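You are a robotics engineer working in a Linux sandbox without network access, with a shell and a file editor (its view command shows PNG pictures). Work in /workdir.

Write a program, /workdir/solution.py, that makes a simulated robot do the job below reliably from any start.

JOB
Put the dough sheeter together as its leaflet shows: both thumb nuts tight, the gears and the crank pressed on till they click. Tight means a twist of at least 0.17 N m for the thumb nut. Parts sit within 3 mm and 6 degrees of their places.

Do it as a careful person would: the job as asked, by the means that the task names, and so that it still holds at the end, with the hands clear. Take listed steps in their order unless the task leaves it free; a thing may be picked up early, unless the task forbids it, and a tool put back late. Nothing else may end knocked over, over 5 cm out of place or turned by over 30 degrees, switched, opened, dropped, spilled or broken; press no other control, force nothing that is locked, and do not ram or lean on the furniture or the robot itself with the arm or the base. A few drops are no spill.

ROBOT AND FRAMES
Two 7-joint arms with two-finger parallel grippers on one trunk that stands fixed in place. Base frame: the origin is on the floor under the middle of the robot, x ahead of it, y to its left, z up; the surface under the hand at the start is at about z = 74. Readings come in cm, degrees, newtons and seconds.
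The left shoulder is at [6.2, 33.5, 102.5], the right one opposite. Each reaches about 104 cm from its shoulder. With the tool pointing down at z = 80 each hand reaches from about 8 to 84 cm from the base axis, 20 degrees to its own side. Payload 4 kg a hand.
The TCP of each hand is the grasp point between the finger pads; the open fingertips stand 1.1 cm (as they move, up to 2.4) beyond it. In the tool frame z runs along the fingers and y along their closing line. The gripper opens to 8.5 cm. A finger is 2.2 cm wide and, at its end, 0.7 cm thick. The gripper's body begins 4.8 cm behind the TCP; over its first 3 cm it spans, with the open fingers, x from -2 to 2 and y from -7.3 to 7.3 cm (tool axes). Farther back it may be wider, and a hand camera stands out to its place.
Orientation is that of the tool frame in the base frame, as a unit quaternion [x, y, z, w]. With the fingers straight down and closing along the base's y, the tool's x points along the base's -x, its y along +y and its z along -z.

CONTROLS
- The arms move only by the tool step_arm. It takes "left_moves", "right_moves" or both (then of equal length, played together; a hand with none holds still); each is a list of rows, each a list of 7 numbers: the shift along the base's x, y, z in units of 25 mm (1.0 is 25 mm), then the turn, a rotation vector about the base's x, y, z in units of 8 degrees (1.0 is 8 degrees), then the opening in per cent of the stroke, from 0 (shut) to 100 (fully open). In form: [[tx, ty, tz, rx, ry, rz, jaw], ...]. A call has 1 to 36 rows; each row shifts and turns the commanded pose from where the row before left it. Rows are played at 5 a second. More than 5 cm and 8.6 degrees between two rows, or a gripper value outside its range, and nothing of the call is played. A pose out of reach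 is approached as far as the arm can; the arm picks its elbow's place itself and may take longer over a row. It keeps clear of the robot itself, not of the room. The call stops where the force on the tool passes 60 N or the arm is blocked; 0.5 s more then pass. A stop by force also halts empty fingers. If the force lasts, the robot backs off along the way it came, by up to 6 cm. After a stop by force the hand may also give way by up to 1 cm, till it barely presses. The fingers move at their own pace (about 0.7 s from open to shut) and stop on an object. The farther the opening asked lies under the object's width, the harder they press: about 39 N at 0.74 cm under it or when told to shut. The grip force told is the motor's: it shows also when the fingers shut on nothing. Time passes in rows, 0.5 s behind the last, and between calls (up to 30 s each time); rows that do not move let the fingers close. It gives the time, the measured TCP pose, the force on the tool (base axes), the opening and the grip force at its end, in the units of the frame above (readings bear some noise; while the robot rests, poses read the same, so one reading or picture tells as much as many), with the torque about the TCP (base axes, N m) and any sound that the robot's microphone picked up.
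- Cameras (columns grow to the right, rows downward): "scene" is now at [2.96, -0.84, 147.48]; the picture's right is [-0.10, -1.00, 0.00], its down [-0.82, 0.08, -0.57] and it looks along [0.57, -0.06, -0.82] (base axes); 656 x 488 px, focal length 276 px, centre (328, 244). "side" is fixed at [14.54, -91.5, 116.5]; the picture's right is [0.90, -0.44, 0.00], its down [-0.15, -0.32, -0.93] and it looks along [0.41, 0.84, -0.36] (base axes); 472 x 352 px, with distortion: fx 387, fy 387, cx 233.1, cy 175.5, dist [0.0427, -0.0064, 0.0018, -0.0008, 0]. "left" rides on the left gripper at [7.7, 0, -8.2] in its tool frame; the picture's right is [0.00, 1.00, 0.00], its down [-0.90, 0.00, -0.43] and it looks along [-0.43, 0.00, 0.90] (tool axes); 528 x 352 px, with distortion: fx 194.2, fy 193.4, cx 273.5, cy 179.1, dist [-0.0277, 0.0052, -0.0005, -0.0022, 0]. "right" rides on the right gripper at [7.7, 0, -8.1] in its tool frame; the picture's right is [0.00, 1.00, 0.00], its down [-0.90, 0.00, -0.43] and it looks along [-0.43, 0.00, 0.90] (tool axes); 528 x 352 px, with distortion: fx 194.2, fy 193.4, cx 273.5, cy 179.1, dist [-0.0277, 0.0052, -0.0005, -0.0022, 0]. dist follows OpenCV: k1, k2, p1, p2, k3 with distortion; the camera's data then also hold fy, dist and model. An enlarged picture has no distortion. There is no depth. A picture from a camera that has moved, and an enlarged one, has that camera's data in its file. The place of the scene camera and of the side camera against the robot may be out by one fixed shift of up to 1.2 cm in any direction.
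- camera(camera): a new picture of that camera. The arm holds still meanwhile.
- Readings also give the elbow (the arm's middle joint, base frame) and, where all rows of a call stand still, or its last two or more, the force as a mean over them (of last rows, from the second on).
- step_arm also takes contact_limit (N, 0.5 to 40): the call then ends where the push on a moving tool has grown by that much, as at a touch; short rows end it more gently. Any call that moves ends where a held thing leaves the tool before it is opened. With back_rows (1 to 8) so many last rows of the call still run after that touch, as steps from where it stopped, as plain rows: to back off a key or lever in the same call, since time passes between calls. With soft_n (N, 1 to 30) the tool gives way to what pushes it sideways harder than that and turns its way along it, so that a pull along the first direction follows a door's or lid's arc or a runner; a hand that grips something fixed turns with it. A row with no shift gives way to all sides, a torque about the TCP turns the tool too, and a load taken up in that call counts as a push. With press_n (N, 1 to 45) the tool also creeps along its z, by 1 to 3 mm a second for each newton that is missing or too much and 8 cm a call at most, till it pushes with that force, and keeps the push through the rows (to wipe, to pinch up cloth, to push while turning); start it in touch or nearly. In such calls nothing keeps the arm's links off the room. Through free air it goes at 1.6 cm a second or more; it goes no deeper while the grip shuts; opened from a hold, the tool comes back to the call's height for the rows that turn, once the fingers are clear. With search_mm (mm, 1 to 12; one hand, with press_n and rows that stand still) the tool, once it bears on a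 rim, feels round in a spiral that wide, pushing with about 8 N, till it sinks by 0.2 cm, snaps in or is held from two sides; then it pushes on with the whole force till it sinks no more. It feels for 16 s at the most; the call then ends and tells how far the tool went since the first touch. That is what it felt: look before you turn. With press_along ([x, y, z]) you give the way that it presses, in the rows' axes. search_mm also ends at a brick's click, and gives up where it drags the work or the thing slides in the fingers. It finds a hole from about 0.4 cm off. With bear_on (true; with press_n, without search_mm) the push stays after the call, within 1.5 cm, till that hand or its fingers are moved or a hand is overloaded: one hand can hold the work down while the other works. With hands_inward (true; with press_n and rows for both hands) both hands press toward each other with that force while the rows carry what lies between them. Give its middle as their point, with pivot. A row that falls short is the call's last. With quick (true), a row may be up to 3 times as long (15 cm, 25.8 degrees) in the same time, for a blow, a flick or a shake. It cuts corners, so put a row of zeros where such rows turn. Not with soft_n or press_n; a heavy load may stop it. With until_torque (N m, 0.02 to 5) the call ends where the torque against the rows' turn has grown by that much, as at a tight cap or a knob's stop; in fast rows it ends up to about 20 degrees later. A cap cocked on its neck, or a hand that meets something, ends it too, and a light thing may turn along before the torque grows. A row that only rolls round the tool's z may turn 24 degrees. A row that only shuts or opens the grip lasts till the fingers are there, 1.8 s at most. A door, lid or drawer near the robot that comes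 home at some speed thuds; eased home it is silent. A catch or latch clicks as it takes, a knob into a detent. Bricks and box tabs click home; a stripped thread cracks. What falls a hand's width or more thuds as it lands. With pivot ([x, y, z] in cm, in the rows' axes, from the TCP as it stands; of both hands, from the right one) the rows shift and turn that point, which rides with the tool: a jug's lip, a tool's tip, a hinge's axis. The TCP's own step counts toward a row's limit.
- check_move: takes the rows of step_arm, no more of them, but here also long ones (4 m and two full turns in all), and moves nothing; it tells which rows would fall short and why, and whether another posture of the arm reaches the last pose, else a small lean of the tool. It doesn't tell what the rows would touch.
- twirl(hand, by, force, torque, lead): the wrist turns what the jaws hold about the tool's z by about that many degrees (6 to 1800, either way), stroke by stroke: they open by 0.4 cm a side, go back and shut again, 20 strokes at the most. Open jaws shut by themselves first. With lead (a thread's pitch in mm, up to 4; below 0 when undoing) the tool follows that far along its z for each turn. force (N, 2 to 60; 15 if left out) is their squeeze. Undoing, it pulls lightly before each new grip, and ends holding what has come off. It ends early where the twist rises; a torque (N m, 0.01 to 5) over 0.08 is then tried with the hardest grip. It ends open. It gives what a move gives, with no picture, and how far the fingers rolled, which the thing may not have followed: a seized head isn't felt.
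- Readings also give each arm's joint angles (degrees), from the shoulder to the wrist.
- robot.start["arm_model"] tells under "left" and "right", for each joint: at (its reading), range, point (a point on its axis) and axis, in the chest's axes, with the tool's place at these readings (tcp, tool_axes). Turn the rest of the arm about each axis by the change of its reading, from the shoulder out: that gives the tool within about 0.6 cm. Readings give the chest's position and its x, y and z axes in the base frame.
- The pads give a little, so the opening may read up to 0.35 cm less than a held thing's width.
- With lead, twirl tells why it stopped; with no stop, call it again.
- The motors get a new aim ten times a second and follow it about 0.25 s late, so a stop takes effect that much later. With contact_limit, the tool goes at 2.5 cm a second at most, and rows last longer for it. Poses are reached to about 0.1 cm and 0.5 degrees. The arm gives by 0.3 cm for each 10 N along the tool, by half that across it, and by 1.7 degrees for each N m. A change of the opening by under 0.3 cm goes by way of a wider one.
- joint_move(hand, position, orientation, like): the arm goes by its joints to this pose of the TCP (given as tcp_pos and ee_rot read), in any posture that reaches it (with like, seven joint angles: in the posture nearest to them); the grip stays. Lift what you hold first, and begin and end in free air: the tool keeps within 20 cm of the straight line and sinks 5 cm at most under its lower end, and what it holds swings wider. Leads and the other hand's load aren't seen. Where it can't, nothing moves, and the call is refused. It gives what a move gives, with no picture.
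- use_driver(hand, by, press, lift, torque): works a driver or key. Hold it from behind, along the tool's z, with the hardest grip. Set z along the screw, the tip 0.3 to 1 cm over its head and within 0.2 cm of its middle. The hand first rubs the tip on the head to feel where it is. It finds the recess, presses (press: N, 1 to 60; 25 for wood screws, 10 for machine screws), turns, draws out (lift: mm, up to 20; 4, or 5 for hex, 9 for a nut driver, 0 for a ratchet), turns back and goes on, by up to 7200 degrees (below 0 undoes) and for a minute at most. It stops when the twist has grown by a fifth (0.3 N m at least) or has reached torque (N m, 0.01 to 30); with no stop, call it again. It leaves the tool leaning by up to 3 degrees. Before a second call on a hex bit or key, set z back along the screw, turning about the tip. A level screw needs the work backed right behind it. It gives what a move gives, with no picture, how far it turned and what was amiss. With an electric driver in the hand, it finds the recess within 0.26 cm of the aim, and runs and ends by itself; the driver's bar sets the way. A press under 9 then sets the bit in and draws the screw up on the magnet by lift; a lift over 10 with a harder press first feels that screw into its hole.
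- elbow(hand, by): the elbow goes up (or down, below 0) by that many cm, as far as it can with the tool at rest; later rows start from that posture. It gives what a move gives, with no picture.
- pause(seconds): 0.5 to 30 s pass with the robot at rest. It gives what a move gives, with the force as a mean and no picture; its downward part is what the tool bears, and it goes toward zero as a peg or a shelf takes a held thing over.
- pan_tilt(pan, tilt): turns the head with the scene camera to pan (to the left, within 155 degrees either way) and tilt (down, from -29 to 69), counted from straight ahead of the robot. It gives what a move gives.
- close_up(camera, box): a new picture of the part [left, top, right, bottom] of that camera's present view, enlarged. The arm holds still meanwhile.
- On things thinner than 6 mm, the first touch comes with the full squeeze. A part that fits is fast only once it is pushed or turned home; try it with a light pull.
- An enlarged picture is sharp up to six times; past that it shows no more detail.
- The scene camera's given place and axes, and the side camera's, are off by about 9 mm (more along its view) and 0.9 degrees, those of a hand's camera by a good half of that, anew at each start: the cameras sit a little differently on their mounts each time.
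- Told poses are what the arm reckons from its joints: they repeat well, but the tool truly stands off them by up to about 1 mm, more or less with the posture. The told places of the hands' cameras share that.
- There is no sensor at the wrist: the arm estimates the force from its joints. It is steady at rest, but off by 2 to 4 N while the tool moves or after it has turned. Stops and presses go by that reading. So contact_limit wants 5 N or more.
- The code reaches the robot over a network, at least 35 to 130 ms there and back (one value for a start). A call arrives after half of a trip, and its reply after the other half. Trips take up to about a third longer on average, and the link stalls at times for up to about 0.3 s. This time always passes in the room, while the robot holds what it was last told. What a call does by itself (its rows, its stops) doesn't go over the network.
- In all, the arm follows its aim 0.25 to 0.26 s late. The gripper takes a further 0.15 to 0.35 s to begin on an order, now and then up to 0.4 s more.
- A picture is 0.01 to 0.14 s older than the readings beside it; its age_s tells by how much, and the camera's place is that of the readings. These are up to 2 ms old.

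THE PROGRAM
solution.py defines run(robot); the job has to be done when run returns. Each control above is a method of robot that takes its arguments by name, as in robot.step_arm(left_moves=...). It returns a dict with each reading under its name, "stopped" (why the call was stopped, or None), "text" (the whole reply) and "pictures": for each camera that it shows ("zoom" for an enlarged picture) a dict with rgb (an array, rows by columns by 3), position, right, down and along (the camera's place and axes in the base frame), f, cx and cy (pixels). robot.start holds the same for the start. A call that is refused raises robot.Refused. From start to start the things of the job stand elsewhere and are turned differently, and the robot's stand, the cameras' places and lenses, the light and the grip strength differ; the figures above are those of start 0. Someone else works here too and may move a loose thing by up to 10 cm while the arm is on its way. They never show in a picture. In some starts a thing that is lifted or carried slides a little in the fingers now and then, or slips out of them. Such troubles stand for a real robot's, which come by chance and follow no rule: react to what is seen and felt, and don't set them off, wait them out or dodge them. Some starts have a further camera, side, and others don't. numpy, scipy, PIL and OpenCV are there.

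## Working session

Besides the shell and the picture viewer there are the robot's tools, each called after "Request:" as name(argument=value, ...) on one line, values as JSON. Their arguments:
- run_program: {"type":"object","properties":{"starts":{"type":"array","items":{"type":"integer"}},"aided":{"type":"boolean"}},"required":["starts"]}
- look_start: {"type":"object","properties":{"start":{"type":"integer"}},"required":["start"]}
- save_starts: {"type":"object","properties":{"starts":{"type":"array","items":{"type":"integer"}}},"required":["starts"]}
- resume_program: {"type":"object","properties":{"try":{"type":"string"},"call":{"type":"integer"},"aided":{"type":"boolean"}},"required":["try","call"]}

Start 0 reads:
time: 0.0
left_tcp_pos: [45.26, 8.12, 112.02]
left_ee_rot: [0.001, 1.0, 0.0, 0.0]
left_wrist_force: [0.0, 0.0, 0.0]
left_torque: [0.0, 0.0, 0.0]
left_grip_width: 8.51
left_gripper_force: 0.0
left_joint angles: [20.6, 22.3, -19.1, 66.2, 7.2, 92.6, 142.0]
left_elbow: [20.99, 28.03, 141.5]
right_tcp_pos: [52.85, -39.45, 104.99]
right_ee_rot: [0.0, 1.0, 0.0, 0.001]
right_wrist_force: [0.0, 0.0, 0.0]
right_torque: [0.0, 0.0, 0.0]
right_grip_width: 8.51
right_gripper_force: 0.1
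right_joint angles: [26.5, 29.6, 58.2, 78.5, -25.0, 85.2, -149.8]
right_elbow: [25.39, -24.21, 138.81]
chest position: [0.01, -0.0, 102.48]
chest axes: [[1.0, 0.0004, 0.0], [-0.0004, 1.0, 0.0], [0.0, 0.0, 1.0]]
head pan, tilt: [-5.7, 55.2]
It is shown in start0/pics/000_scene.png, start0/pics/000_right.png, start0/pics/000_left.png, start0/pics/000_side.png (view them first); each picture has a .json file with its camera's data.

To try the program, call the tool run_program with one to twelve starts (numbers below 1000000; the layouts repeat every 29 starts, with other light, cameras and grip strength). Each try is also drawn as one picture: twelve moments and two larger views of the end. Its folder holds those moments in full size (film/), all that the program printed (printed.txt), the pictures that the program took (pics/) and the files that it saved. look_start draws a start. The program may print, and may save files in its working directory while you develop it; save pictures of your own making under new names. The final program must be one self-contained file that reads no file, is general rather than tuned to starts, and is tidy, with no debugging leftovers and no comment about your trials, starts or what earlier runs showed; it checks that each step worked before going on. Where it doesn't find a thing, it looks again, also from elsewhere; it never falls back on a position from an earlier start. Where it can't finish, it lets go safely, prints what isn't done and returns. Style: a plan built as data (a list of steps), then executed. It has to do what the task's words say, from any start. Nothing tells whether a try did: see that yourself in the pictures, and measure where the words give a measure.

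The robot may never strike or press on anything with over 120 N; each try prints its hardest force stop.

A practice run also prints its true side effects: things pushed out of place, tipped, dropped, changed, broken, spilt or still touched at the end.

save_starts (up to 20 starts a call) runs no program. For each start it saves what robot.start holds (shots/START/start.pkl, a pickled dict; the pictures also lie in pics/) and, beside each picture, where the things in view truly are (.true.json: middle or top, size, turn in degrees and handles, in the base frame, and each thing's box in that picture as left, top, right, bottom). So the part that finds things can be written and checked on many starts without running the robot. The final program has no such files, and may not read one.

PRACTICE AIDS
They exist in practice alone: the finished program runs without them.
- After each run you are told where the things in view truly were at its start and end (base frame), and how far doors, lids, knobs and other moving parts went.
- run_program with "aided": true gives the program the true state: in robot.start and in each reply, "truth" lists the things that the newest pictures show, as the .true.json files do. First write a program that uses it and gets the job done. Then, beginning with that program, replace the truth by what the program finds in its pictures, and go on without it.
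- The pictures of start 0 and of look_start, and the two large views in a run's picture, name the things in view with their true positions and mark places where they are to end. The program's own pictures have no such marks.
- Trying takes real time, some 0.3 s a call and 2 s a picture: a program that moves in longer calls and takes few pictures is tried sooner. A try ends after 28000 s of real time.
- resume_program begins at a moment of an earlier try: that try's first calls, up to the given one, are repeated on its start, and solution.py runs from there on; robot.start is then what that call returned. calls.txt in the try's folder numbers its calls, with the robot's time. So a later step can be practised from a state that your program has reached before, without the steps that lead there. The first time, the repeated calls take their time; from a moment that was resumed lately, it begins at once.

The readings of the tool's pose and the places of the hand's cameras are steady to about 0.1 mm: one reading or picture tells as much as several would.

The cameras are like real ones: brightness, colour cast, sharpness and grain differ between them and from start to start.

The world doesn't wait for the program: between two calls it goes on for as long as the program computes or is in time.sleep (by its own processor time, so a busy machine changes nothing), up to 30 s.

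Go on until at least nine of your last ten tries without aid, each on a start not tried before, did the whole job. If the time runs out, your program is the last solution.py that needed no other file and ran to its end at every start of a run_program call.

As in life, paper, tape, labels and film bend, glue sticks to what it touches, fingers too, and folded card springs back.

```bash
cd /workdir; ls -laR . | head -50; cat start0/pics/*.json; nproc; free -g; python3 -c "import cv2, scipy, numpy; print(cv2.__version__, scipy.__version__, numpy.__version__)"
```

```text
.:
total 16
drwxr-xr-x  4 agent agent 4096 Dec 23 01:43 .
drwxr-xr-x 22 root  root  4096 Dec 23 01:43 ..
drwxr-xr-x  2 agent agent 4096 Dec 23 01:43 pics
drwxr-xr-x  3 agent agent 4096 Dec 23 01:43 start0

./pics:
total 8
drwxr-xr-x 2 agent agent 4096 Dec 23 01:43 .
drwxr-xr-x 4 agent agent 4096 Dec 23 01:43 ..

./start0:
total 12
drwxr-xr-x 3 agent agent 4096 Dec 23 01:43 .
drwxr-xr-x 4 agent agent 4096 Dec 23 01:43 ..
drwxr-xr-x 2 agent agent 4096 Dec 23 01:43 pics

./start0/pics:
total 1380
drwxr-xr-x 2 agent agent   4096 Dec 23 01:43 .
drwxr-xr-x 3 agent agent   4096 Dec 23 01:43 ..
-rw-r--r-- 1 agent agent    271 Jan  1  1970 000_left.json
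-rw-r--r-- 1 agent agent 302664 Jan  1  1970 000_left.png
-rw-r--r-- 1 agent agent    273 Jan  1  1970 000_right.json
-rw-r--r-- 1 agent agent 268307 Jan  1  1970 000_right.png
-rw-r--r-- 1 agent agent    196 Jan  1  1970 000_scene.json
-rw-r--r-- 1 agent agent 547251 Jan  1  1970 000_scene.png
-rw-r--r-- 1 agent agent    273 Jan  1  1970 000_side.json
-rw-r--r-- 1 agent agent 262799 Jan  1  1970 000_side.png
{"position": [37.61, 8.07, 120.11], "right": [0.0019, 1.0, 0.0008], "down": [0.9026, -0.002, 0.4305], "along": [0.4305, -0.0001, -0.9026], "f": 194.2, "cx": 273.5, "cy": 179.1, "fy": 193.4, "dist": [-0.0277, 0.0052, -0.0005, -0.0022, 0], "model": "radial", "age_s": 0.04}{"position": [45.1, -39.51, 113.1], "right": [-0.0003, 1.0, -0.0001], "down": [0.9017, 0.0003, 0.4324], "along": [0.4324, 0.0001, -0.9017], "f": 194.2, "cx": 273.5, "cy": 179.1, "fy": 193.4, "dist": [-0.0277, 0.0052, -0.0005, -0.0022, 0], "model": "radial", "age_s": 0.041}{"position": [2.96, -0.84, 147.48], "right": [-0.0982, -0.9952, 0.0], "down": [-0.8169, 0.0806, -0.5711], "along": [0.5683, -0.0561, -0.8209], "f": 275.6, "cx": 328.0, "cy": 244.0, "age_s": 0.025}{"position": [14.54, -91.5, 116.5], "right": [0.9002, -0.4354, 0.0], "down": [-0.1547, -0.3199, -0.9347], "along": [0.407, 0.8415, -0.3553], "f": 387.0, "cx": 233.1, "cy": 175.5, "fy": 387.0, "dist": [0.0427, -0.0064, 0.0018, -0.0008, 0], "model": "radial", "age_s": 0.016}2
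               total        used        free      shared  buff/cache   available
Mem:               3           0           3           0           0           3
Swap:              0           0           0
4.12.0 1.16.1 2.3.5
```

View /workdir/start0/pics/000_scene.png

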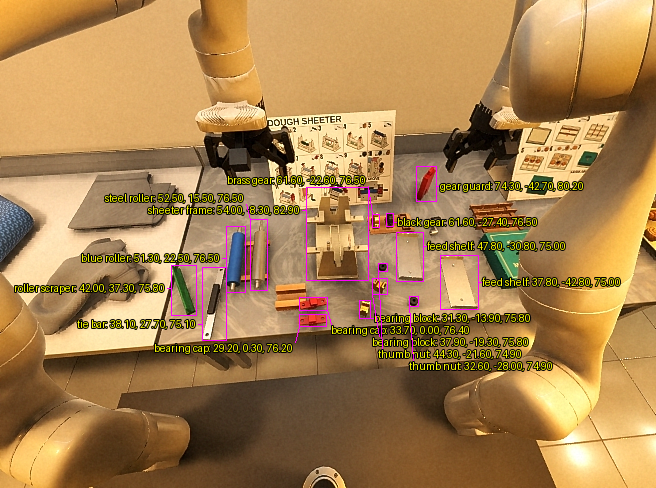

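View /workdir/start0/pics/000_right.png

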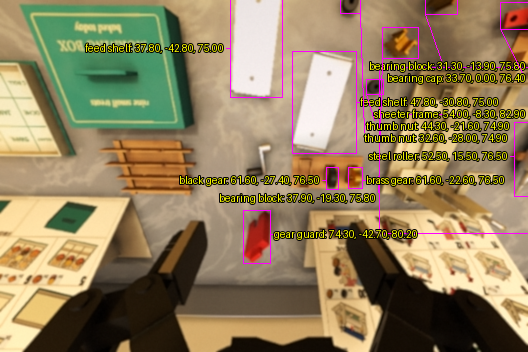

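View /workdir/start0/pics/000_left.png

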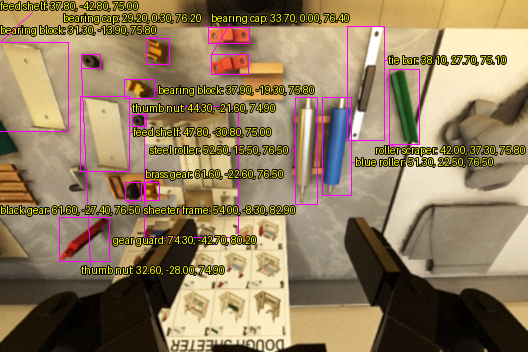

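View /workdir/start0/pics/000_side.png

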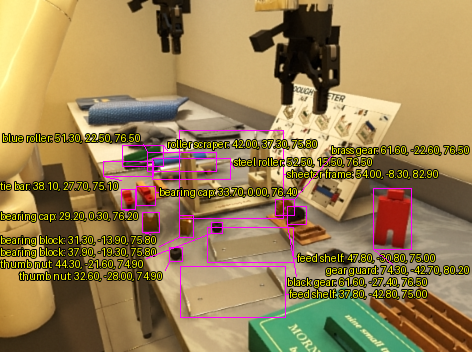

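Request:
save_starts(starts=[0,1,2,3,4,5,6,7,8,9,10,11,12,13,14,15,16,17,18,19])

```text
shots/0: start.pkl, pics/000_scene.true.json, pics/000_right.true.json, pics/000_left.true.json, pics/000_side.true.json
shots/1: start.pkl, pics/000_scene.true.json, pics/000_right.true.json, pics/000_left.true.json, pics/000_side.true.json
shots/2: start.pkl, pics/000_scene.true.json, pics/000_right.true.json, pics/000_left.true.json, pics/000_side.true.json
shots/3: start.pkl, pics/000_scene.true.json, pics/000_right.true.json, pics/000_left.true.json, pics/000_side.true.json
shots/4: start.pkl, pics/000_scene.true.json, pics/000_right.true.json, pics/000_left.true.json, pics/000_side.true.json
shots/5: start.pkl, pics/000_scene.true.json, pics/000_right.true.json, pics/000_left.true.json, pics/000_side.true.json
shots/6: start.pkl, pics/000_scene.true.json, pics/000_right.true.json, pics/000_left.true.json, pics/000_side.true.json
shots/7: start.pkl, pics/000_scene.true.json, pics/000_right.true.json, pics/000_left.true.json, pics/000_side.true.json
shots/8: start.pkl, pics/000_scene.true.json, pics/000_right.true.json, pics/000_left.true.json, pics/000_side.true.json
shots/9: start.pkl, pics/000_scene.true.json, pics/000_right.true.json, pics/000_left.true.json, pics/000_side.true.json
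shots/10: start.pkl, pics/000_scene.true.json, pics/000_right.true.json, pics/000_left.true.json, pics/000_side.true.json
shots/11: start.pkl, pics/000_scene.true.json, pics/000_right.true.json, pics/000_left.true.json, pics/000_side.true.json
shots/12: start.pkl, pics/000_scene.true.json, pics/000_right.true.json, pics/000_left.true.json, pics/000_side.true.json
shots/13: start.pkl, pics/000_scene.true.json, pics/000_right.true.json, pics/000_left.true.json, pics/000_side.true.json
shots/14: start.pkl, pics/000_scene.true.json, pics/000_right.true.json, pics/000_left.true.json, pics/000_side.true.json
shots/15: start.pkl, pics/000_scene.true.json, pics/000_right.true.json, pics/000_left.true.json, pics/000_side.true.json
shots/16: start.pkl, pics/000_scene.true.json, pics/000_right.true.json, pics/000_left.true.json, pics/000_side.true.json
shots/17: start.pkl, pics/000_scene.true.json, pics/000_right.true.json, pics/000_left.true.json, pics/000_side.true.json
shots/18: start.pkl, pics/000_scene.true.json, pics/000_right.true.json, pics/000_left.true.json, pics/000_side.true.json
shots/19: start.pkl, pics/000_scene.true.json, pics/000_right.true.json, pics/000_left.true.json, pics/000_side.true.json
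```

Request:
save_starts(starts=[20,21,22,23,24,25,26,27,28])

```text
shots/20: start.pkl, pics/000_scene.true.json, pics/000_right.true.json, pics/000_left.true.json, pics/000_side.true.json
shots/21: start.pkl, pics/000_scene.true.json, pics/000_right.true.json, pics/000_left.true.json, pics/000_side.true.json
shots/22: start.pkl, pics/000_scene.true.json, pics/000_right.true.json, pics/000_left.true.json, pics/000_side.true.json
shots/23: start.pkl, pics/000_scene.true.json, pics/000_right.true.json, pics/000_left.true.json, pics/000_side.true.json
shots/24: start.pkl, pics/000_scene.true.json, pics/000_right.true.json, pics/000_left.true.json, pics/000_side.true.json
shots/25: start.pkl, pics/000_scene.true.json, pics/000_right.true.json, pics/000_left.true.json, pics/000_side.true.json
shots/26: start.pkl, pics/000_scene.true.json, pics/000_right.true.json, pics/000_left.true.json, pics/000_side.true.json
shots/27: start.pkl, pics/000_scene.true.json, pics/000_right.true.json, pics/000_left.true.json, pics/000_side.true.json
shots/28: start.pkl, pics/000_scene.true.json, pics/000_right.true.json, pics/000_left.true.json, pics/000_side.true.json
```

```bash
cd /workdir; cat shots/0/pics/000_scene.true.json; echo; python3 -c "
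import pickle
d=pickle.load(open('shots/0/start.pkl','rb'))
for k,v in d.items():
    if k=='pictures':
        for c,p in v.items(): print(c,{a:(b if a!='rgb' else b.shape) for a,b in p.items()})
    else: print(k,v)
"; ls shots/0/pics
```

```text
{"time_s": 0.0, "things": [{"name": "sheeter frame", "centre": [54.0, -8.3, 82.9], "size": [24.8, 17.6, 17.8], "yaw": -2.0, "tilt": 0, "foot_top_z": [74.0, 91.8], "box": [306, 187, 368, 280]}, {"name": "roller scraper", "centre": [42.0, 37.3, 75.8], "size": [16.0, 2.2, 3.7], "yaw": 27.0, "tilt": 0, "foot_top_z": [74.0, 77.7], "box": [171, 265, 196, 315]}, {"name": "steel roller", "centre": [52.5, 15.5, 76.5], "size": [4.0, 4.0, 25.7], "yaw": -90.0, "tilt": 90, "foot_top_z": [74.5, 78.5], "box": [250, 219, 267, 290]}, {"name": "blue roller", "centre": [51.3, 22.5, 76.5], "size": [4.0, 4.0, 23.2], "yaw": -90.0, "tilt": 90, "foot_top_z": [74.5, 78.5], "box": [226, 226, 245, 292]}, {"name": "bearing block", "centre": [31.3, -13.9, 75.8], "size": [2.0, 3.2, 3.7], "yaw": -113.0, "tilt": 0, "foot_top_z": [74.0, 77.7], "box": [359, 300, 370, 318]}, {"name": "bearing cap", "centre": [33.7, 0.0, 76.4], "size": [2.0, 7.2, 4.4], "yaw": -170.0, "tilt": 10, "foot_top_z": [73.5, 79.2], "box": [299, 297, 327, 310]}, {"name": "feed shelf", "centre": [47.8, -30.8, 75.0], "size": [16.4, 7.0, 2.0], "yaw": -10.0, "tilt": 0, "foot_top_z": [74.0, 76.0], "box": [396, 232, 423, 281]}, {"name": "bearing block", "centre": [37.9, -19.3, 75.8], "size": [2.0, 3.2, 3.7], "yaw": 143.0, "tilt": 0, "foot_top_z": [74.0, 77.7], "box": [372, 278, 387, 294]}, {"name": "bearing cap", "centre": [29.2, 0.3, 76.2], "size": [2.0, 7.2, 4.4], "yaw": 1.0, "tilt": 0, "foot_top_z": [74.0, 78.4], "box": [299, 314, 326, 326]}, {"name": "feed shelf", "centre": [37.8, -42.8, 75.0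], "size": [16.4, 7.0, 2.0], "yaw": -7.0, "tilt": 0, "foot_top_z": [74.0, 76.0], "box": [440, 255, 478, 309]}, {"name": "tie bar", "centre": [38.1, 27.7, 75.1], "size": [21.8, 2.0, 2.2], "yaw": -3.0, "tilt": 0, "foot_top_z": [74.0, 76.2], "box": [202, 267, 226, 340]}, {"name": "gear guard", "centre": [74.3, -42.7, 80.2], "size": [1.9, 5.8, 12.4], "yaw": -133.0, "tilt": 0, "foot_top_z": [74.0, 86.4], "box": [416, 166, 436, 201]}, {"name": "thumb nut", "centre": [44.3, -21.6, 74.9], "size": [2.4, 2.4, 1.9], "yaw": 162.0, "tilt": 0, "foot_top_z": [74.0, 75.9], "box": [378, 263, 387, 271]}, {"name": "thumb nut", "centre": [32.6, -28.0, 74.9], "size": [2.4, 2.4, 1.9], "yaw": 17.0, "tilt": 0, "foot_top_z": [74.0, 75.9], "box": [409, 296, 418, 306]}, {"name": "brass gear", "centre": [61.6, -22.6, 76.5], "size": [4.2, 4.2, 1.2], "yaw": -180.0, "tilt": 90, "foot_top_z": [74.3, 78.8], "box": [372, 214, 379, 227]}, {"name": "black gear", "centre": [61.6, -27.4, 76.5], "size": [4.2, 4.2, 1.2], "yaw": -180.0, "tilt": 90, "foot_top_z": [74.3, 78.8], "box": [386, 213, 393, 226]}]}
stopped None
text time: 0.0
left_tcp_pos: [45.26, 8.12, 112.02]
left_ee_rot: [0.001, 1.0, 0.0, 0.0]
left_wrist_force: [0.0, 0.0, 0.0]
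left_torque: [0.0, 0.0, 0.0]
left_grip_width: 8.51
left_gripper_force: 0.0
left_joint angles: [20.6, 22.3, -19.1, 66.2, 7.2, 92.6, 142.0]
left_elbow: [20.99, 28.03, 141.5]
right_tcp_pos: [52.85, -39.45, 104.99]
right_ee_rot: [0.0, 1.0, 0.0, 0.001]
right_wrist_force: [0.0, 0.0, 0.0]
right_torque: [0.0, 0.0, 0.0]
right_grip_width: 8.51
right_gripper_force: 0.1
right_joint angles: [26.5, 29.6, 58.2, 78.5, -25.0, 85.2, -149.8]
right_elbow: [25.39, -24.21, 138.81]
chest position: [0.01, -0.0, 102.48]
chest axes: [[1.0, 0.0004, 0.0], [-0.0004, 1.0, 0.0], [0.0, 0.0, 1.0]]
head pan, tilt: [-5.7, 55.2]
time 0.0
left_tcp_pos [45.26, 8.12, 112.02]
left_ee_rot [0.001, 1.0, 0.0, 0.0]
left_wrist_force [0.0, 0.0, 0.0]
left_torque [0.0, 0.0, 0.0]
left_grip_width 8.51
left_gripper_force 0.0
left_joint angles [20.6, 22.3, -19.1, 66.2, 7.2, 92.6, 142.0]
left_elbow [20.99, 28.03, 141.5]
right_tcp_pos [52.85, -39.45, 104.99]
right_ee_rot [0.0, 1.0, 0.0, 0.001]
right_wrist_force [0.0, 0.0, 0.0]
right_torque [0.0, 0.0, 0.0]
right_grip_width 8.51
right_gripper_force 0.1
right_joint angles [26.5, 29.6, 58.2, 78.5, -25.0, 85.2, -149.8]
right_elbow [25.39, -24.21, 138.81]
chest position [0.01, -0.0, 102.48]
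chest axes [[1.0, 0.0004, 0.0], [-0.0004, 1.0, 0.0], [0.0, 0.0, 1.0]]
head pan, tilt [-5.7, 55.2]
scene {'position': array([  2.96,  -0.84, 147.48]), 'right': array([-0.0982, -0.9952,  0.    ]), 'down': array([-0.8169,  0.0806, -0.5711]), 'along': array([ 0.5683, -0.0561, -0.8209]), 'f': 275.6, 'cx': 328.0, 'cy': 244.0, 'age_s': 0.025, 'rgb': (488, 656, 3)}
right {'position': array([ 45.1 , -39.51, 113.1 ]), 'right': array([-3.e-04,  1.e+00, -1.e-04]), 'down': array([9.017e-01, 3.000e-04, 4.324e-01]), 'along': array([ 4.324e-01,  1.000e-04, -9.017e-01]), 'f': 194.2, 'cx': 273.5, 'cy': 179.1, 'fy': 193.4, 'dist': array([-0.0277,  0.0052, -0.0005, -0.0022,  0.    ]), 'model': 'radial', 'age_s': 0.041, 'rgb': (352, 528, 3)}
left {'position': array([ 37.61,   8.07, 120.11]), 'right': array([1.9e-03, 1.0e+00, 8.0e-04]), 'down': array([ 0.9026, -0.002 ,  0.4305]), 'along': array([ 4.305e-01, -1.000e-04, -9.026e-01]), 'f': 194.2, 'cx': 273.5, 'cy': 179.1, 'fy': 193.4, 'dist': array([-0.0277,  0.0052, -0.0005, -0.0022,  0.    ]), 'model': 'radial', 'age_s': 0.04, 'rgb': (352, 528, 3)}
side {'position': array([ 14.54, -91.5 , 116.5 ]), 'right': array([ 0.9002, -0.4354,  0.    ]), 'down': array([-0.1547, -0.3199, -0.9347]), 'along': array([ 0.407 ,  0.8415, -0.3553]), 'f': 387.0, 'cx': 233.1, 'cy': 175.5, 'fy': 387.0, 'dist': array([ 0.0427, -0.0064,  0.0018, -0.0008,  0.    ]), 'model': 'radial', 'age_s': 0.016, 'rgb': (352, 472, 3)}
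arm_model {'left': {'at': [20.62, 22.31, -19.14, 66.24, 7.18, 92.59, 142.0], 'range': [[-175.0, 175.0], [-126.0, 126.0], [-175.0, 175.0], [2.0, 145.0], [-175.0, 175.0], [-117.0, 117.0], [-175.0, 175.0]], 'point': [[6.0, 33.0, -12.84], [6.19, 33.5, 0.0], [13.89, 31.29, 19.46], [20.97, 27.98, 39.01], [36.96, 14.64, 40.02], [45.28, 8.09, 40.49], [45.26, 8.09, 23.74]], 'axis': [[0.0, 0.0, -1.0], [0.3522, 0.9359, 0.0], [0.3552, -0.1337, 0.9252], [0.6166, 0.7774, -0.1244], [0.7862, -0.6164, 0.0446], [0.617, 0.787, 0.0004], [-0.0002, 0.0007, -1.0]], 'slides': [False, False, False, False, False, False, False], 'tcp': [45.26, 8.1, 9.54], 'tool_axes': [[-1.0, 0.0018, 0.0002], [0.0018, 1.0, 0.0007], [-0.0002, 0.0007, -1.0]]}, 'right': {'at': [26.49, 29.64, 58.19, 78.52, -25.0, 85.17, -149.79], 'range': [[-175.0, 175.0], [-126.0, 126.0], [-175.0, 175.0], [2.0, 145.0], [-175.0, 175.0], [-117.0, 117.0], [-175.0, 175.0]], 'point': [[6.0, -33.0, -12.84], [6.24, -33.48, 0.0], [15.83, -29.41, 18.29], [25.42, -24.26, 36.3], [43.64, -34.19, 34.32], [52.78, -39.49, 33.44], [52.82, -39.47, 16.7]], 'axis': [[0.0, 0.0, 1.0], [-0.4461, 0.895, 0.0], [-0.4426, -0.2206, -0.8692], [0.4259, 0.8013, -0.4202], [-0.8614, 0.5011, 0.0825], [0.5029, 0.8643, 0.001], [-0.002, 0.0, 1.0]], 'slides': [False, False, False, False, False, False, False], 'tcp': [52.85, -39.47, 2.49], 'tool_axes': [[-1.0, -0.0003, -0.002], [-0.0003, 1.0, 0.0], [0.002, 0.0, -1.0]]}}
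000_left.json
000_left.png
000_left.true.json
000_right.json
000_right.png
000_right.true.json
000_scene.json
000_scene.png
000_scene.true.json
000_side.json
000_side.png
000_side.true.json
```

```bash
cd /workdir; mkdir -p tools view; cat > tools/mont.py <<'E'
import sys, cv2, numpy as np
def mont(files, out, cols=3, scale=1.0):
    ims=[cv2.imread(f) if isinstance(f,str) else f for f in files]
    ims=[cv2.resize(i,None,fx=scale,fy=scale,interpolation=cv2.INTER_CUBIC if scale>1 else cv2.INTER_AREA) for i in ims]
    h=max(i.shape[0] for i in ims); w=max(i.shape[1] for i in ims)
    rows=(len(ims)+cols-1)//cols
    o=np.zeros((rows*h,cols*w,3),np.uint8)
    for k,i in enumerate(ims):
        r,c=divmod(k,cols); o[r*h:r*h+i.shape[0],c*w:c*w+i.shape[1]]=i
    cv2.imwrite(out,o)
if __name__=='__main__':
    mont(sys.argv[4:],sys.argv[1],int(sys.argv[2]),float(sys.argv[3]))
E
python3 - <<'E'
import sys; sys.path.insert(0,'tools')
from mont import *
ims=[]
for s in range(29):
    i=cv2.imread(f'shots/{s}/pics/000_scene.png')[70:400,60:600].copy()
    cv2.putText(i,str(s),(5,20),0,0.7,(0,0,255),2)
    ims.append(i)
mont(ims[:12],'view/a.png',3); mont(ims[12:24],'view/b.png',3); mont(ims[24:],'view/c.png',3)
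E
cat > solution.py <<'E'
from PIL import Image
def run(robot):
    r=robot.step_arm(left_moves=[[0,2,0,0,0,0,100]]*6)
    print(r['text'])
    for i,b in enumerate([[262,105,402,210],[262,108,334,162],[326,108,398,162],[262,150,334,204],[326,150,398,204],[290,180,400,285],[160,210,290,345],[265,255,430,335],[360,160,490,260]]):
        r=robot.close_up(camera='scene',box=b)
        print(r['text'])
        print({k:v for k,v in r['pictures']['zoom'].items() if k!='rgb'}, r['pictures']['zoom']['rgb'].shape)
E
```

```text
(no output)
```

Request:
run_program(starts=[0], aided=true)

```text
start 0: the program ran to its end; ended at 3 s after 10 calls; force stops 0; side effects: none; picture: runs/003_start0/film.png
truly, at the start (base frame, cm): sheeter frame middle [54.0, -8.3, 82.9], turned -2.0 degrees; roller scraper middle [42.0, 37.3, 75.8], turned 27.0 degrees; steel roller middle [52.5, 15.5, 76.5], turned -90.0 degrees; blue roller middle [51.3, 22.5, 76.5], turned -90.0 degrees; bearing block middle [31.3, -13.9, 75.8], turned -113.0 degrees; bearing cap middle [33.7, 0.0, 76.4], turned -170.0 degrees; feed shelf middle [47.8, -30.8, 75.0], turned -10.0 degrees; bearing block middle [37.9, -19.3, 75.8], turned 143.0 degrees; bearing cap middle [29.2, 0.3, 76.2], turned 1.0 degrees; feed shelf middle [37.8, -42.8, 75.0], turned -7.0 degrees; tie bar middle [38.1, 27.7, 75.1], turned -3.0 degrees; gear guard middle [74.3, -42.7, 80.2], turned -133.0 degrees; thumb nut middle [44.3, -21.6, 74.9], turned 162.0 degrees; thumb nut middle [32.6, -28.0, 74.9], turned 17.0 degrees; brass gear middle [61.6, -22.6, 76.5], turned -180.0 degrees; black gear middle [61.6, -27.4, 76.5], turned -180.0 degrees
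truly, at the end (base frame, cm): sheeter frame middle [54.0, -8.3, 82.9], turned -2.0 degrees; roller scraper middle [42.0, 37.3, 75.8], turned 27.0 degrees; steel roller middle [52.5, 15.5, 76.5], turned -90.0 degrees; blue roller middle [51.3, 22.5, 76.5], turned -90.0 degrees; bearing block middle [31.3, -13.9, 75.8], turned -113.0 degrees; bearing cap middle [33.7, 0.0, 76.4], turned -170.0 degrees; feed shelf middle [47.8, -30.8, 75.0], turned -10.0 degrees; bearing block middle [37.9, -19.3, 75.8], turned 143.0 degrees; bearing cap middle [29.2, 0.3, 76.2], turned 1.0 degrees; feed shelf middle [37.8, -42.8, 75.0], turned -7.0 degrees; tie bar middle [38.1, 27.7, 75.1], turned -3.0 degrees; gear guard middle [74.3, -42.7, 80.2], turned -133.0 degrees; thumb nut middle [44.3, -21.6, 74.9], turned 162.0 degrees; thumb nut middle [32.6, -28.0, 74.9], turned 17.0 degrees; brass gear middle [61.6, -22.6, 76.5], turned -180.0 degrees; black gear middle [61.6, -27.4, 76.5], turned -180.0 degrees
.8169,  0.0809, -0.5711]), 'along': array([ 0.5683, -0.0563, -0.8209]), 'f': 1281.0, 'cx': 309.4, 'cy': 646.0, 'age_s': 0.034} (488, 656, 3)
9.04 times; it has an f, cx and cy of its own
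{'position': array([  2.96,  -0.84, 147.48]), 'right': array([-0.0985, -0.9951,  0.    ]), 'down': array([-0.8169,  0.0808, -0.5711]), 'along': array([ 0.5683, -0.0563, -0.8209]), 'f': 2490.8, 'cx': 599.1, 'cy': 1229.0, 'age_s': 0.028} (488, 656, 3)
9.04 times; it has an f, cx and cy of its own
{'position': array([  2.96,  -0.84, 147.48]), 'right': array([-0.0985, -0.9951,  0.    ]), 'down': array([-0.8169,  0.0809, -0.5711]), 'along': array([ 0.5683, -0.0563, -0.8209]), 'f': 2490.8, 'cx': 20.7, 'cy': 1229.0, 'age_s': 0.031} (488, 656, 3)
9.04 times; it has an f, cx and cy of its own
{'position': array([  2.96,  -0.84, 147.48]), 'right': array([-0.0985, -0.9951,  0.    ]), 'down': array([-0.8169,  0.0809, -0.5711]), 'along': array([ 0.5683, -0.0563, -0.8209]), 'f': 2490.8, 'cx': 599.1, 'cy': 849.5, 'age_s': 0.035} (488, 656, 3)
9.04 times; it has an f, cx and cy of its own
{'position': array([  2.96,  -0.84, 147.48]), 'right': array([-0.0985, -0.9951,  0.    ]), 'down': array([-0.8169,  0.0809, -0.5711]), 'along': array([ 0.5683, -0.0563, -0.8209]), 'f': 2490.8, 'cx': 20.7, 'cy': 849.5, 'age_s': 0.028} (488, 656, 3)
4.65 times; it has an f, cx and cy of its own
{'position': array([  2.96,  -0.84, 147.48]), 'right': array([-0.0985, -0.9951,  0.    ]), 'down': array([-0.8169,  0.0809, -0.5711]), 'along': array([ 0.5683, -0.0563, -0.8209]), 'f': 1281.0, 'cx': 249.0, 'cy': 297.4, 'age_s': 0.045} (488, 656, 3)
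3.62 times; it has an f, cx and cy of its own
{'position': array([  2.96,  -0.84, 147.48]), 'right': array([-0.0986, -0.9951,  0.    ]), 'down': array([-0.8169,  0.0809, -0.5711]), 'along': array([ 0.5683, -0.0563, -0.8209]), 'f': 996.3, 'cx': 700.3, 'cy': 122.9, 'age_s': 0.026} (488, 656, 3)
3.98 times; it has an f, cx and cy of its own
{'position': array([  2.96,  -0.84, 147.48]), 'right': array([-0.0986, -0.9951,  0.    ]), 'down': array([-0.8169,  0.0809, -0.5711]), 'along': array([ 0.5683, -0.0563, -0.8209]), 'f': 1095.8, 'cx': 250.5, 'cy': 41.2, 'age_s': 0.029} (488, 656, 3)
4.88 times; it has an f, cx and cy of its own
{'position': array([  2.96,  -0.84, 147.48]), 'right': array([-0.0986, -0.9951,  0.    ]), 'down': array([-0.8169,  0.0809, -0.5711]), 'along': array([ 0.5683, -0.0563, -0.8209]), 'f': 1345.1, 'cx': -145.4, 'cy': 409.9, 'age_s': 0.046} (488, 656, 3)
```

View /workdir/view/a.png

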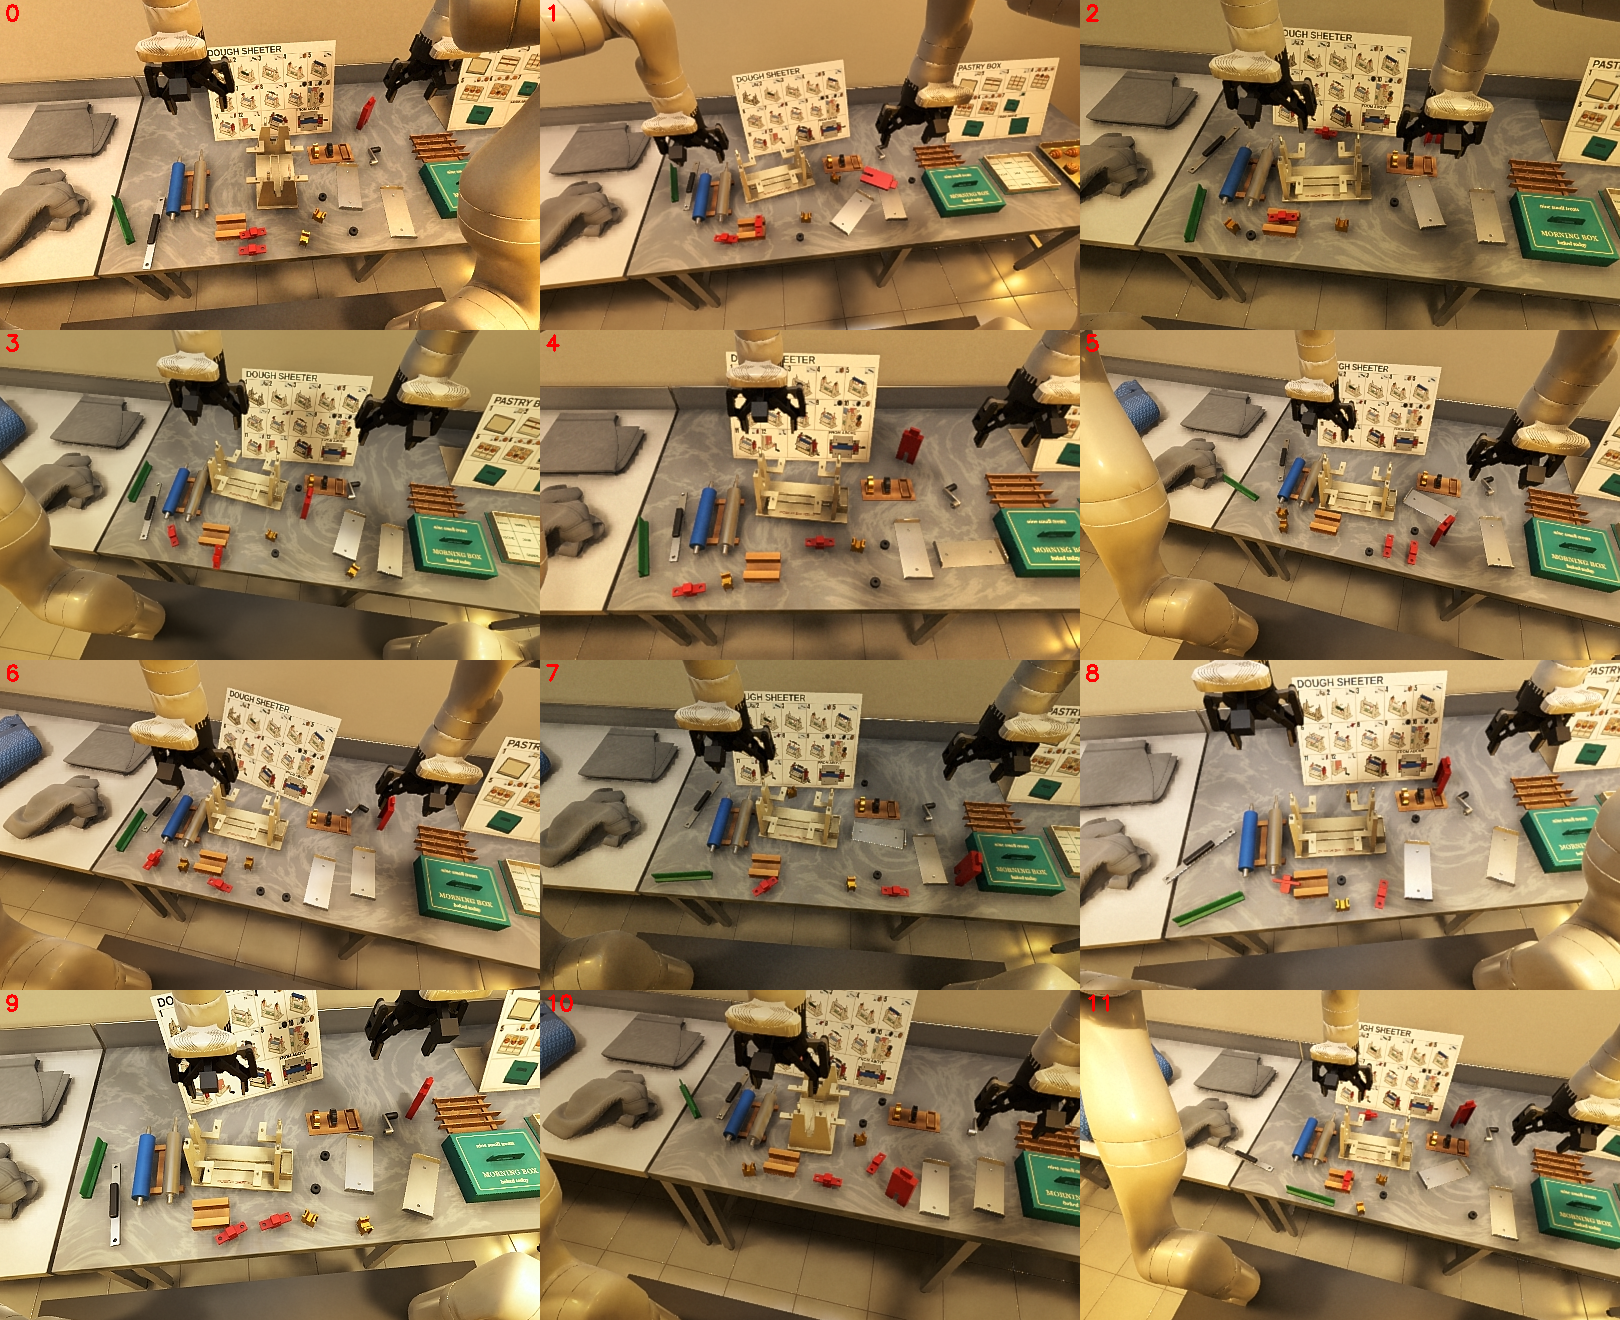

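View /workdir/view/b.png

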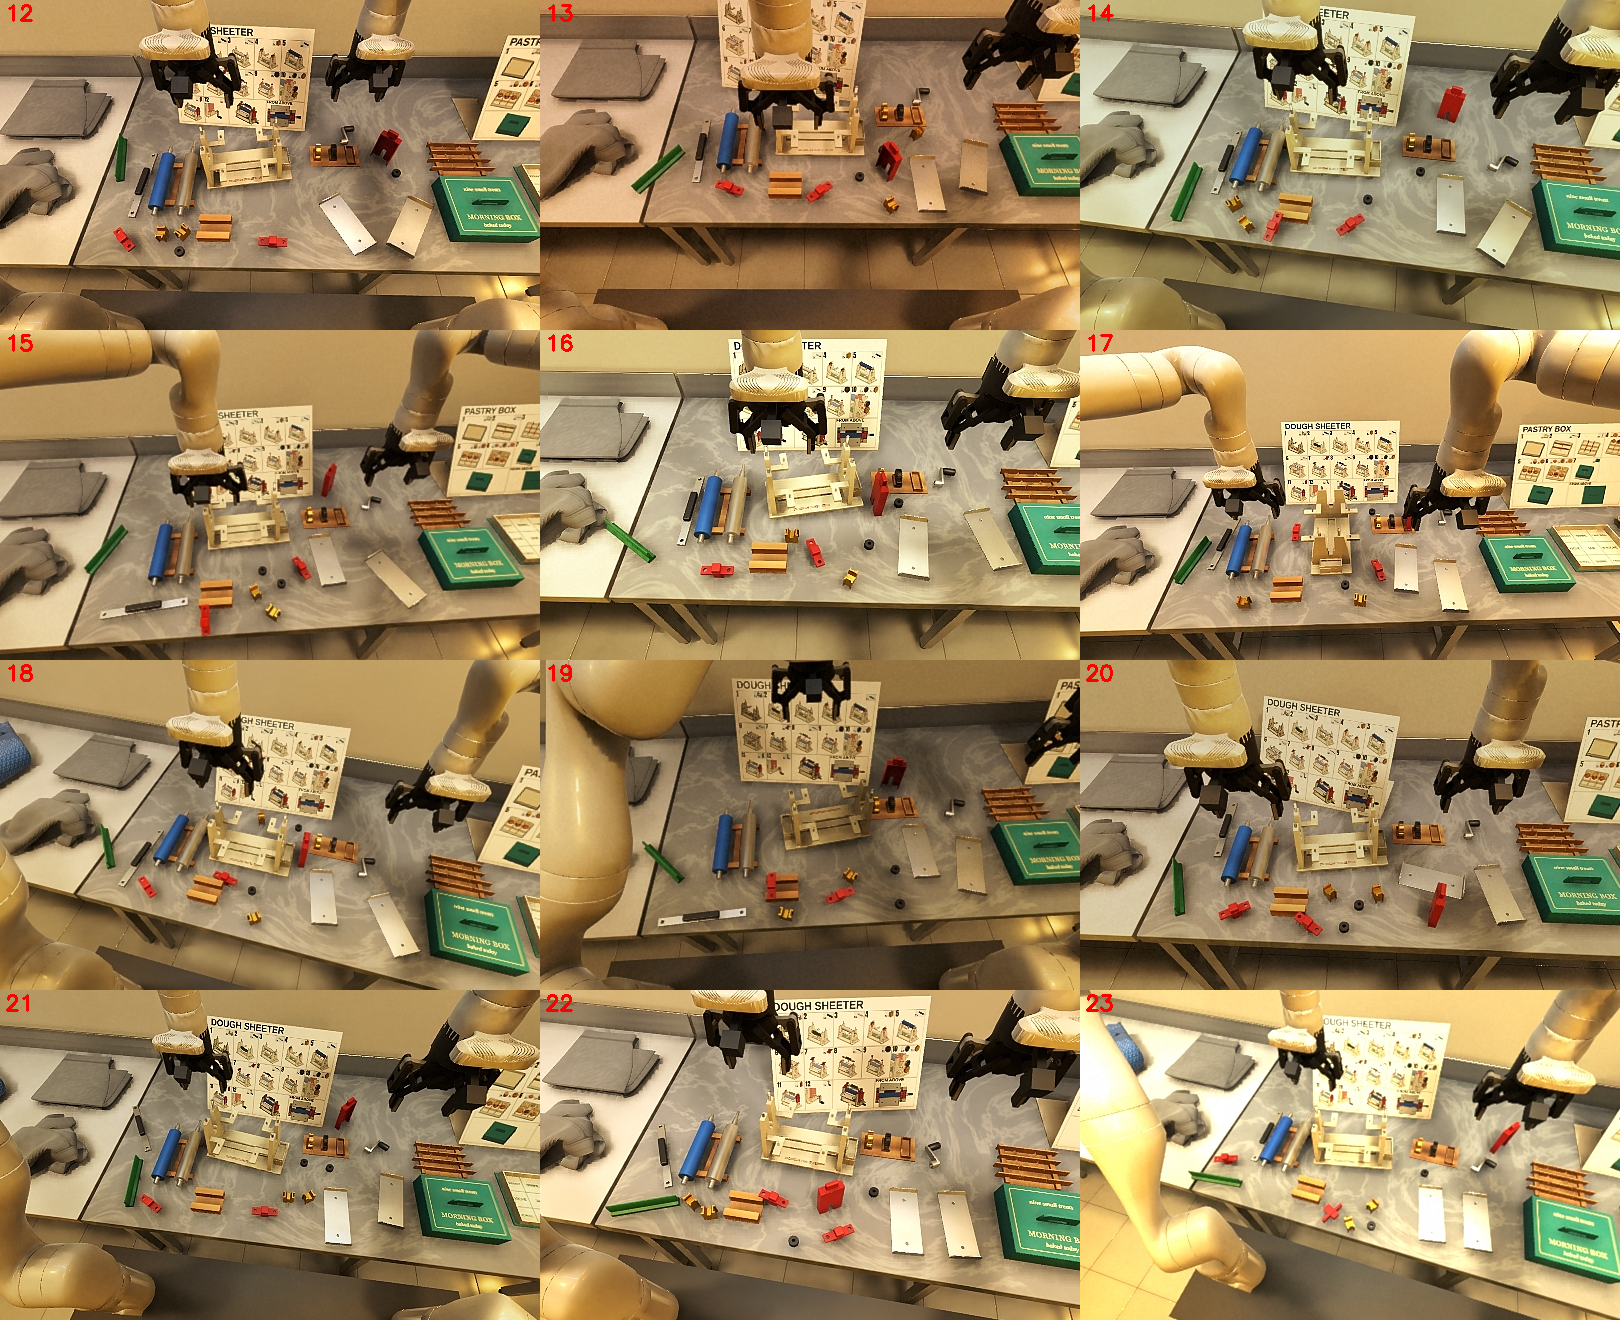

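View /workdir/view/c.png

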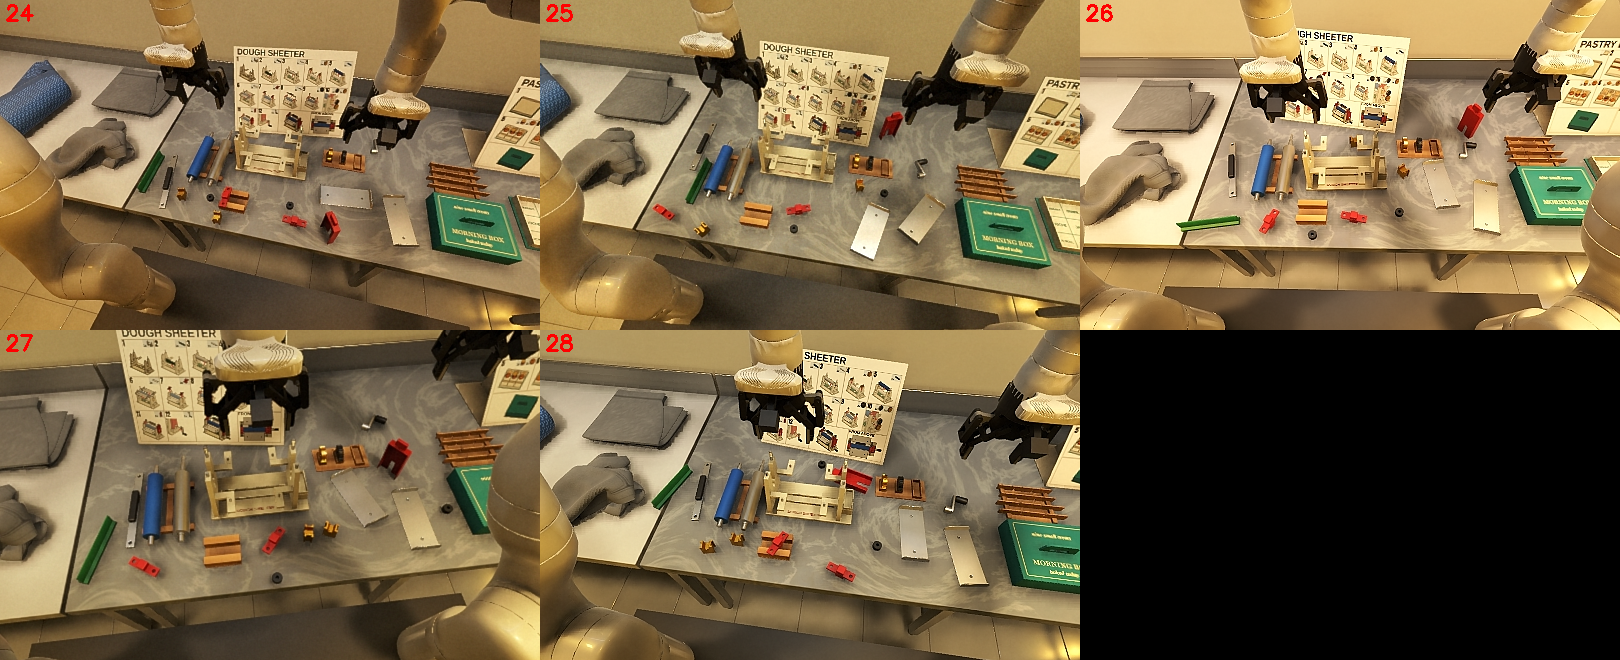

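```bash
cd /workdir; ls runs/003_start0 runs/003_start0/*/; head -c 2500 runs/003_start0/printed.txt; cat runs/003_start0/calls.txt
```

```text
runs/003_start0:
calls.txt
film
film.png
pics
printed.txt
solution.py

runs/003_start0/film/:
00_0s.png
01_0s.png
02_0s.png
03_0s.png
04_0s.png
05_0s.png
06_3s.png
07_3s.png
08_3s.png
09_3s.png
10_3s.png
11_3s.png

runs/003_start0/pics/:
000_left.json
000_left.png
000_right.json
000_right.png
000_scene.json
000_scene.png
000_side.json
000_side.png
002_zoom.json
002_zoom.png
003_zoom.json
003_zoom.png
004_zoom.json
004_zoom.png
005_zoom.json
005_zoom.png
006_zoom.json
006_zoom.png
007_zoom.json
007_zoom.png
008_zoom.json
008_zoom.png
009_zoom.json
009_zoom.png
010_zoom.json
010_zoom.png
time: 2.4
left_tcp_pos: [45.28, 38.07, 112.0]
left_ee_rot: [0.001, 1.0, -0.001, 0.0]
left_wrist_force: [1.0, -0.2, -0.1]
left_torque: [0.03, 0.17, 0.02]
left_grip_width: 8.51
left_gripper_force: 0.1
left_joint angles: [-42.8, 16.6, -48.8, 79.1, 12.4, 89.7, 175.3]
left_elbow: [13.99, 41.4, 142.9]
right_tcp_pos: [52.84, -39.49, 104.98]
right_ee_rot: [0.0, 1.0, 0.0, 0.001]
right_wrist_force: [-0.3, -0.5, -0.1]
right_torque: [0.04, -0.06, -0.06]
right_grip_width: 8.51
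right_gripper_force: 0.1
right_joint angles: [26.4, 29.7, 58.2, 78.5, -25.0, 85.2, -149.7]
right_elbow: [25.4, -24.29, 138.8]
left joints allow a turn about the tool's z of: [0.0, -360.0]
chest position: [0.01, -0.0, 102.48]
chest axes: [[1.0, 0.0001, 0.0], [-0.0001, 1.0, 0.0], [0.0, 0.0, 1.0]]
head pan, tilt: [-5.7, 55.2]
4.65 times; it has an f, cx and cy of its own
{'position': array([  2.96,  -0.84, 147.48]), 'right': array([-0.0985, -0.9951,  0.    ]), 'down': array([-0.8169,  0.0809, -0.5711]), 'along': array([ 0.5683, -0.0563, -0.8209]), 'f': 1281.0, 'cx': 309.4, 'cy': 646.0, 'age_s': 0.034} (488, 656, 3)
9.04 times; it has an f, cx and cy of its own
{'position': array([  2.96,  -0.84, 147.48]), 'right': array([-0.0985, -0.9951,  0.    ]), 'down': array([-0.8169,  0.0808, -0.5711]), 'along': array([ 0.5683, -0.0563, -0.8209]), 'f': 2490.8, 'cx': 599.1, 'cy': 1229.0, 'age_s': 0.028} (488, 656, 3)
9.04 times; it has an f, cx and cy of its own
{'position': array([  2.96,  -0.84, 147.48]), 'right': array([-0.0985, -0.9951,  0.    ]), 'down': array([-0.8169,  0.0809, -0.5711]), 'along': array([ 0.5683, -0.0563, -0.8209]), 'f': 2490.8, 'cx': 20.7, 'cy': 1229.0, 'age_s': 0.031} (488, 656, 3)
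9.04 times; it has an f, cx and cy of its own
{'position': array([  2.96,  -0.84, 147.48]), 'right': array([-0.0985, -0.9951,  0.    ]), 'down': array([-0.8169,  0.0809, -0.5711]), 'along': array([ 0.5683, -0.0563, -0.8209]), 'f': 2490.8, 'cx': 599.1, 'cy': 849.5, 'age_s': 0.035} (488, 656, 3)
9.04 times; it has an f, cx and cy of its own
{'position': array([  2.96,  -0.84, 147.48]), 'right': array([-0.0985, -0.9951,  0.    ]), 'down': array([-0.8169,  0.0809, -0.5711]), 'along': array([ 0.5683, -0.0563, -0.8209]), 'f': 2490.8, 'cx': 20.7, 'cy': 849.5, 'age_s': 0.028} (488, 656, 3)
4.65 times; it has an f, cx and cy of its own
{'position': array([  2.96,  -0.84, 147.48]), 'right': array([-0.0985, -0.9951,  0.    ]), 'down': array([-0.8169,  0.0809, -0.5711]), 'along': array([ 0.5683, -0.0563, -0.8209]), 'f': 1 2.4 s step_arm
2 2.4 s close_up
3 2.5 s close_up
4 2.5 s close_up
5 2.6 s close_up
6 2.7 s close_up
7 2.7 s close_up
8 2.8 s close_up
9 2.9 s close_up
10 2.9 s close_up
```

```bash
cd /workdir; P=runs/003_start0/pics; python3 tools/mont.py view/a.png 2 1.2 $P/003_zoom.png $P/004_zoom.png $P/005_zoom.png $P/006_zoom.png;  python3 tools/mont.py view/b.png 2 1.2 $P/007_zoom.png $P/008_zoom.png $P/009_zoom.png $P/010_zoom.png
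```

```text
(no output)
```

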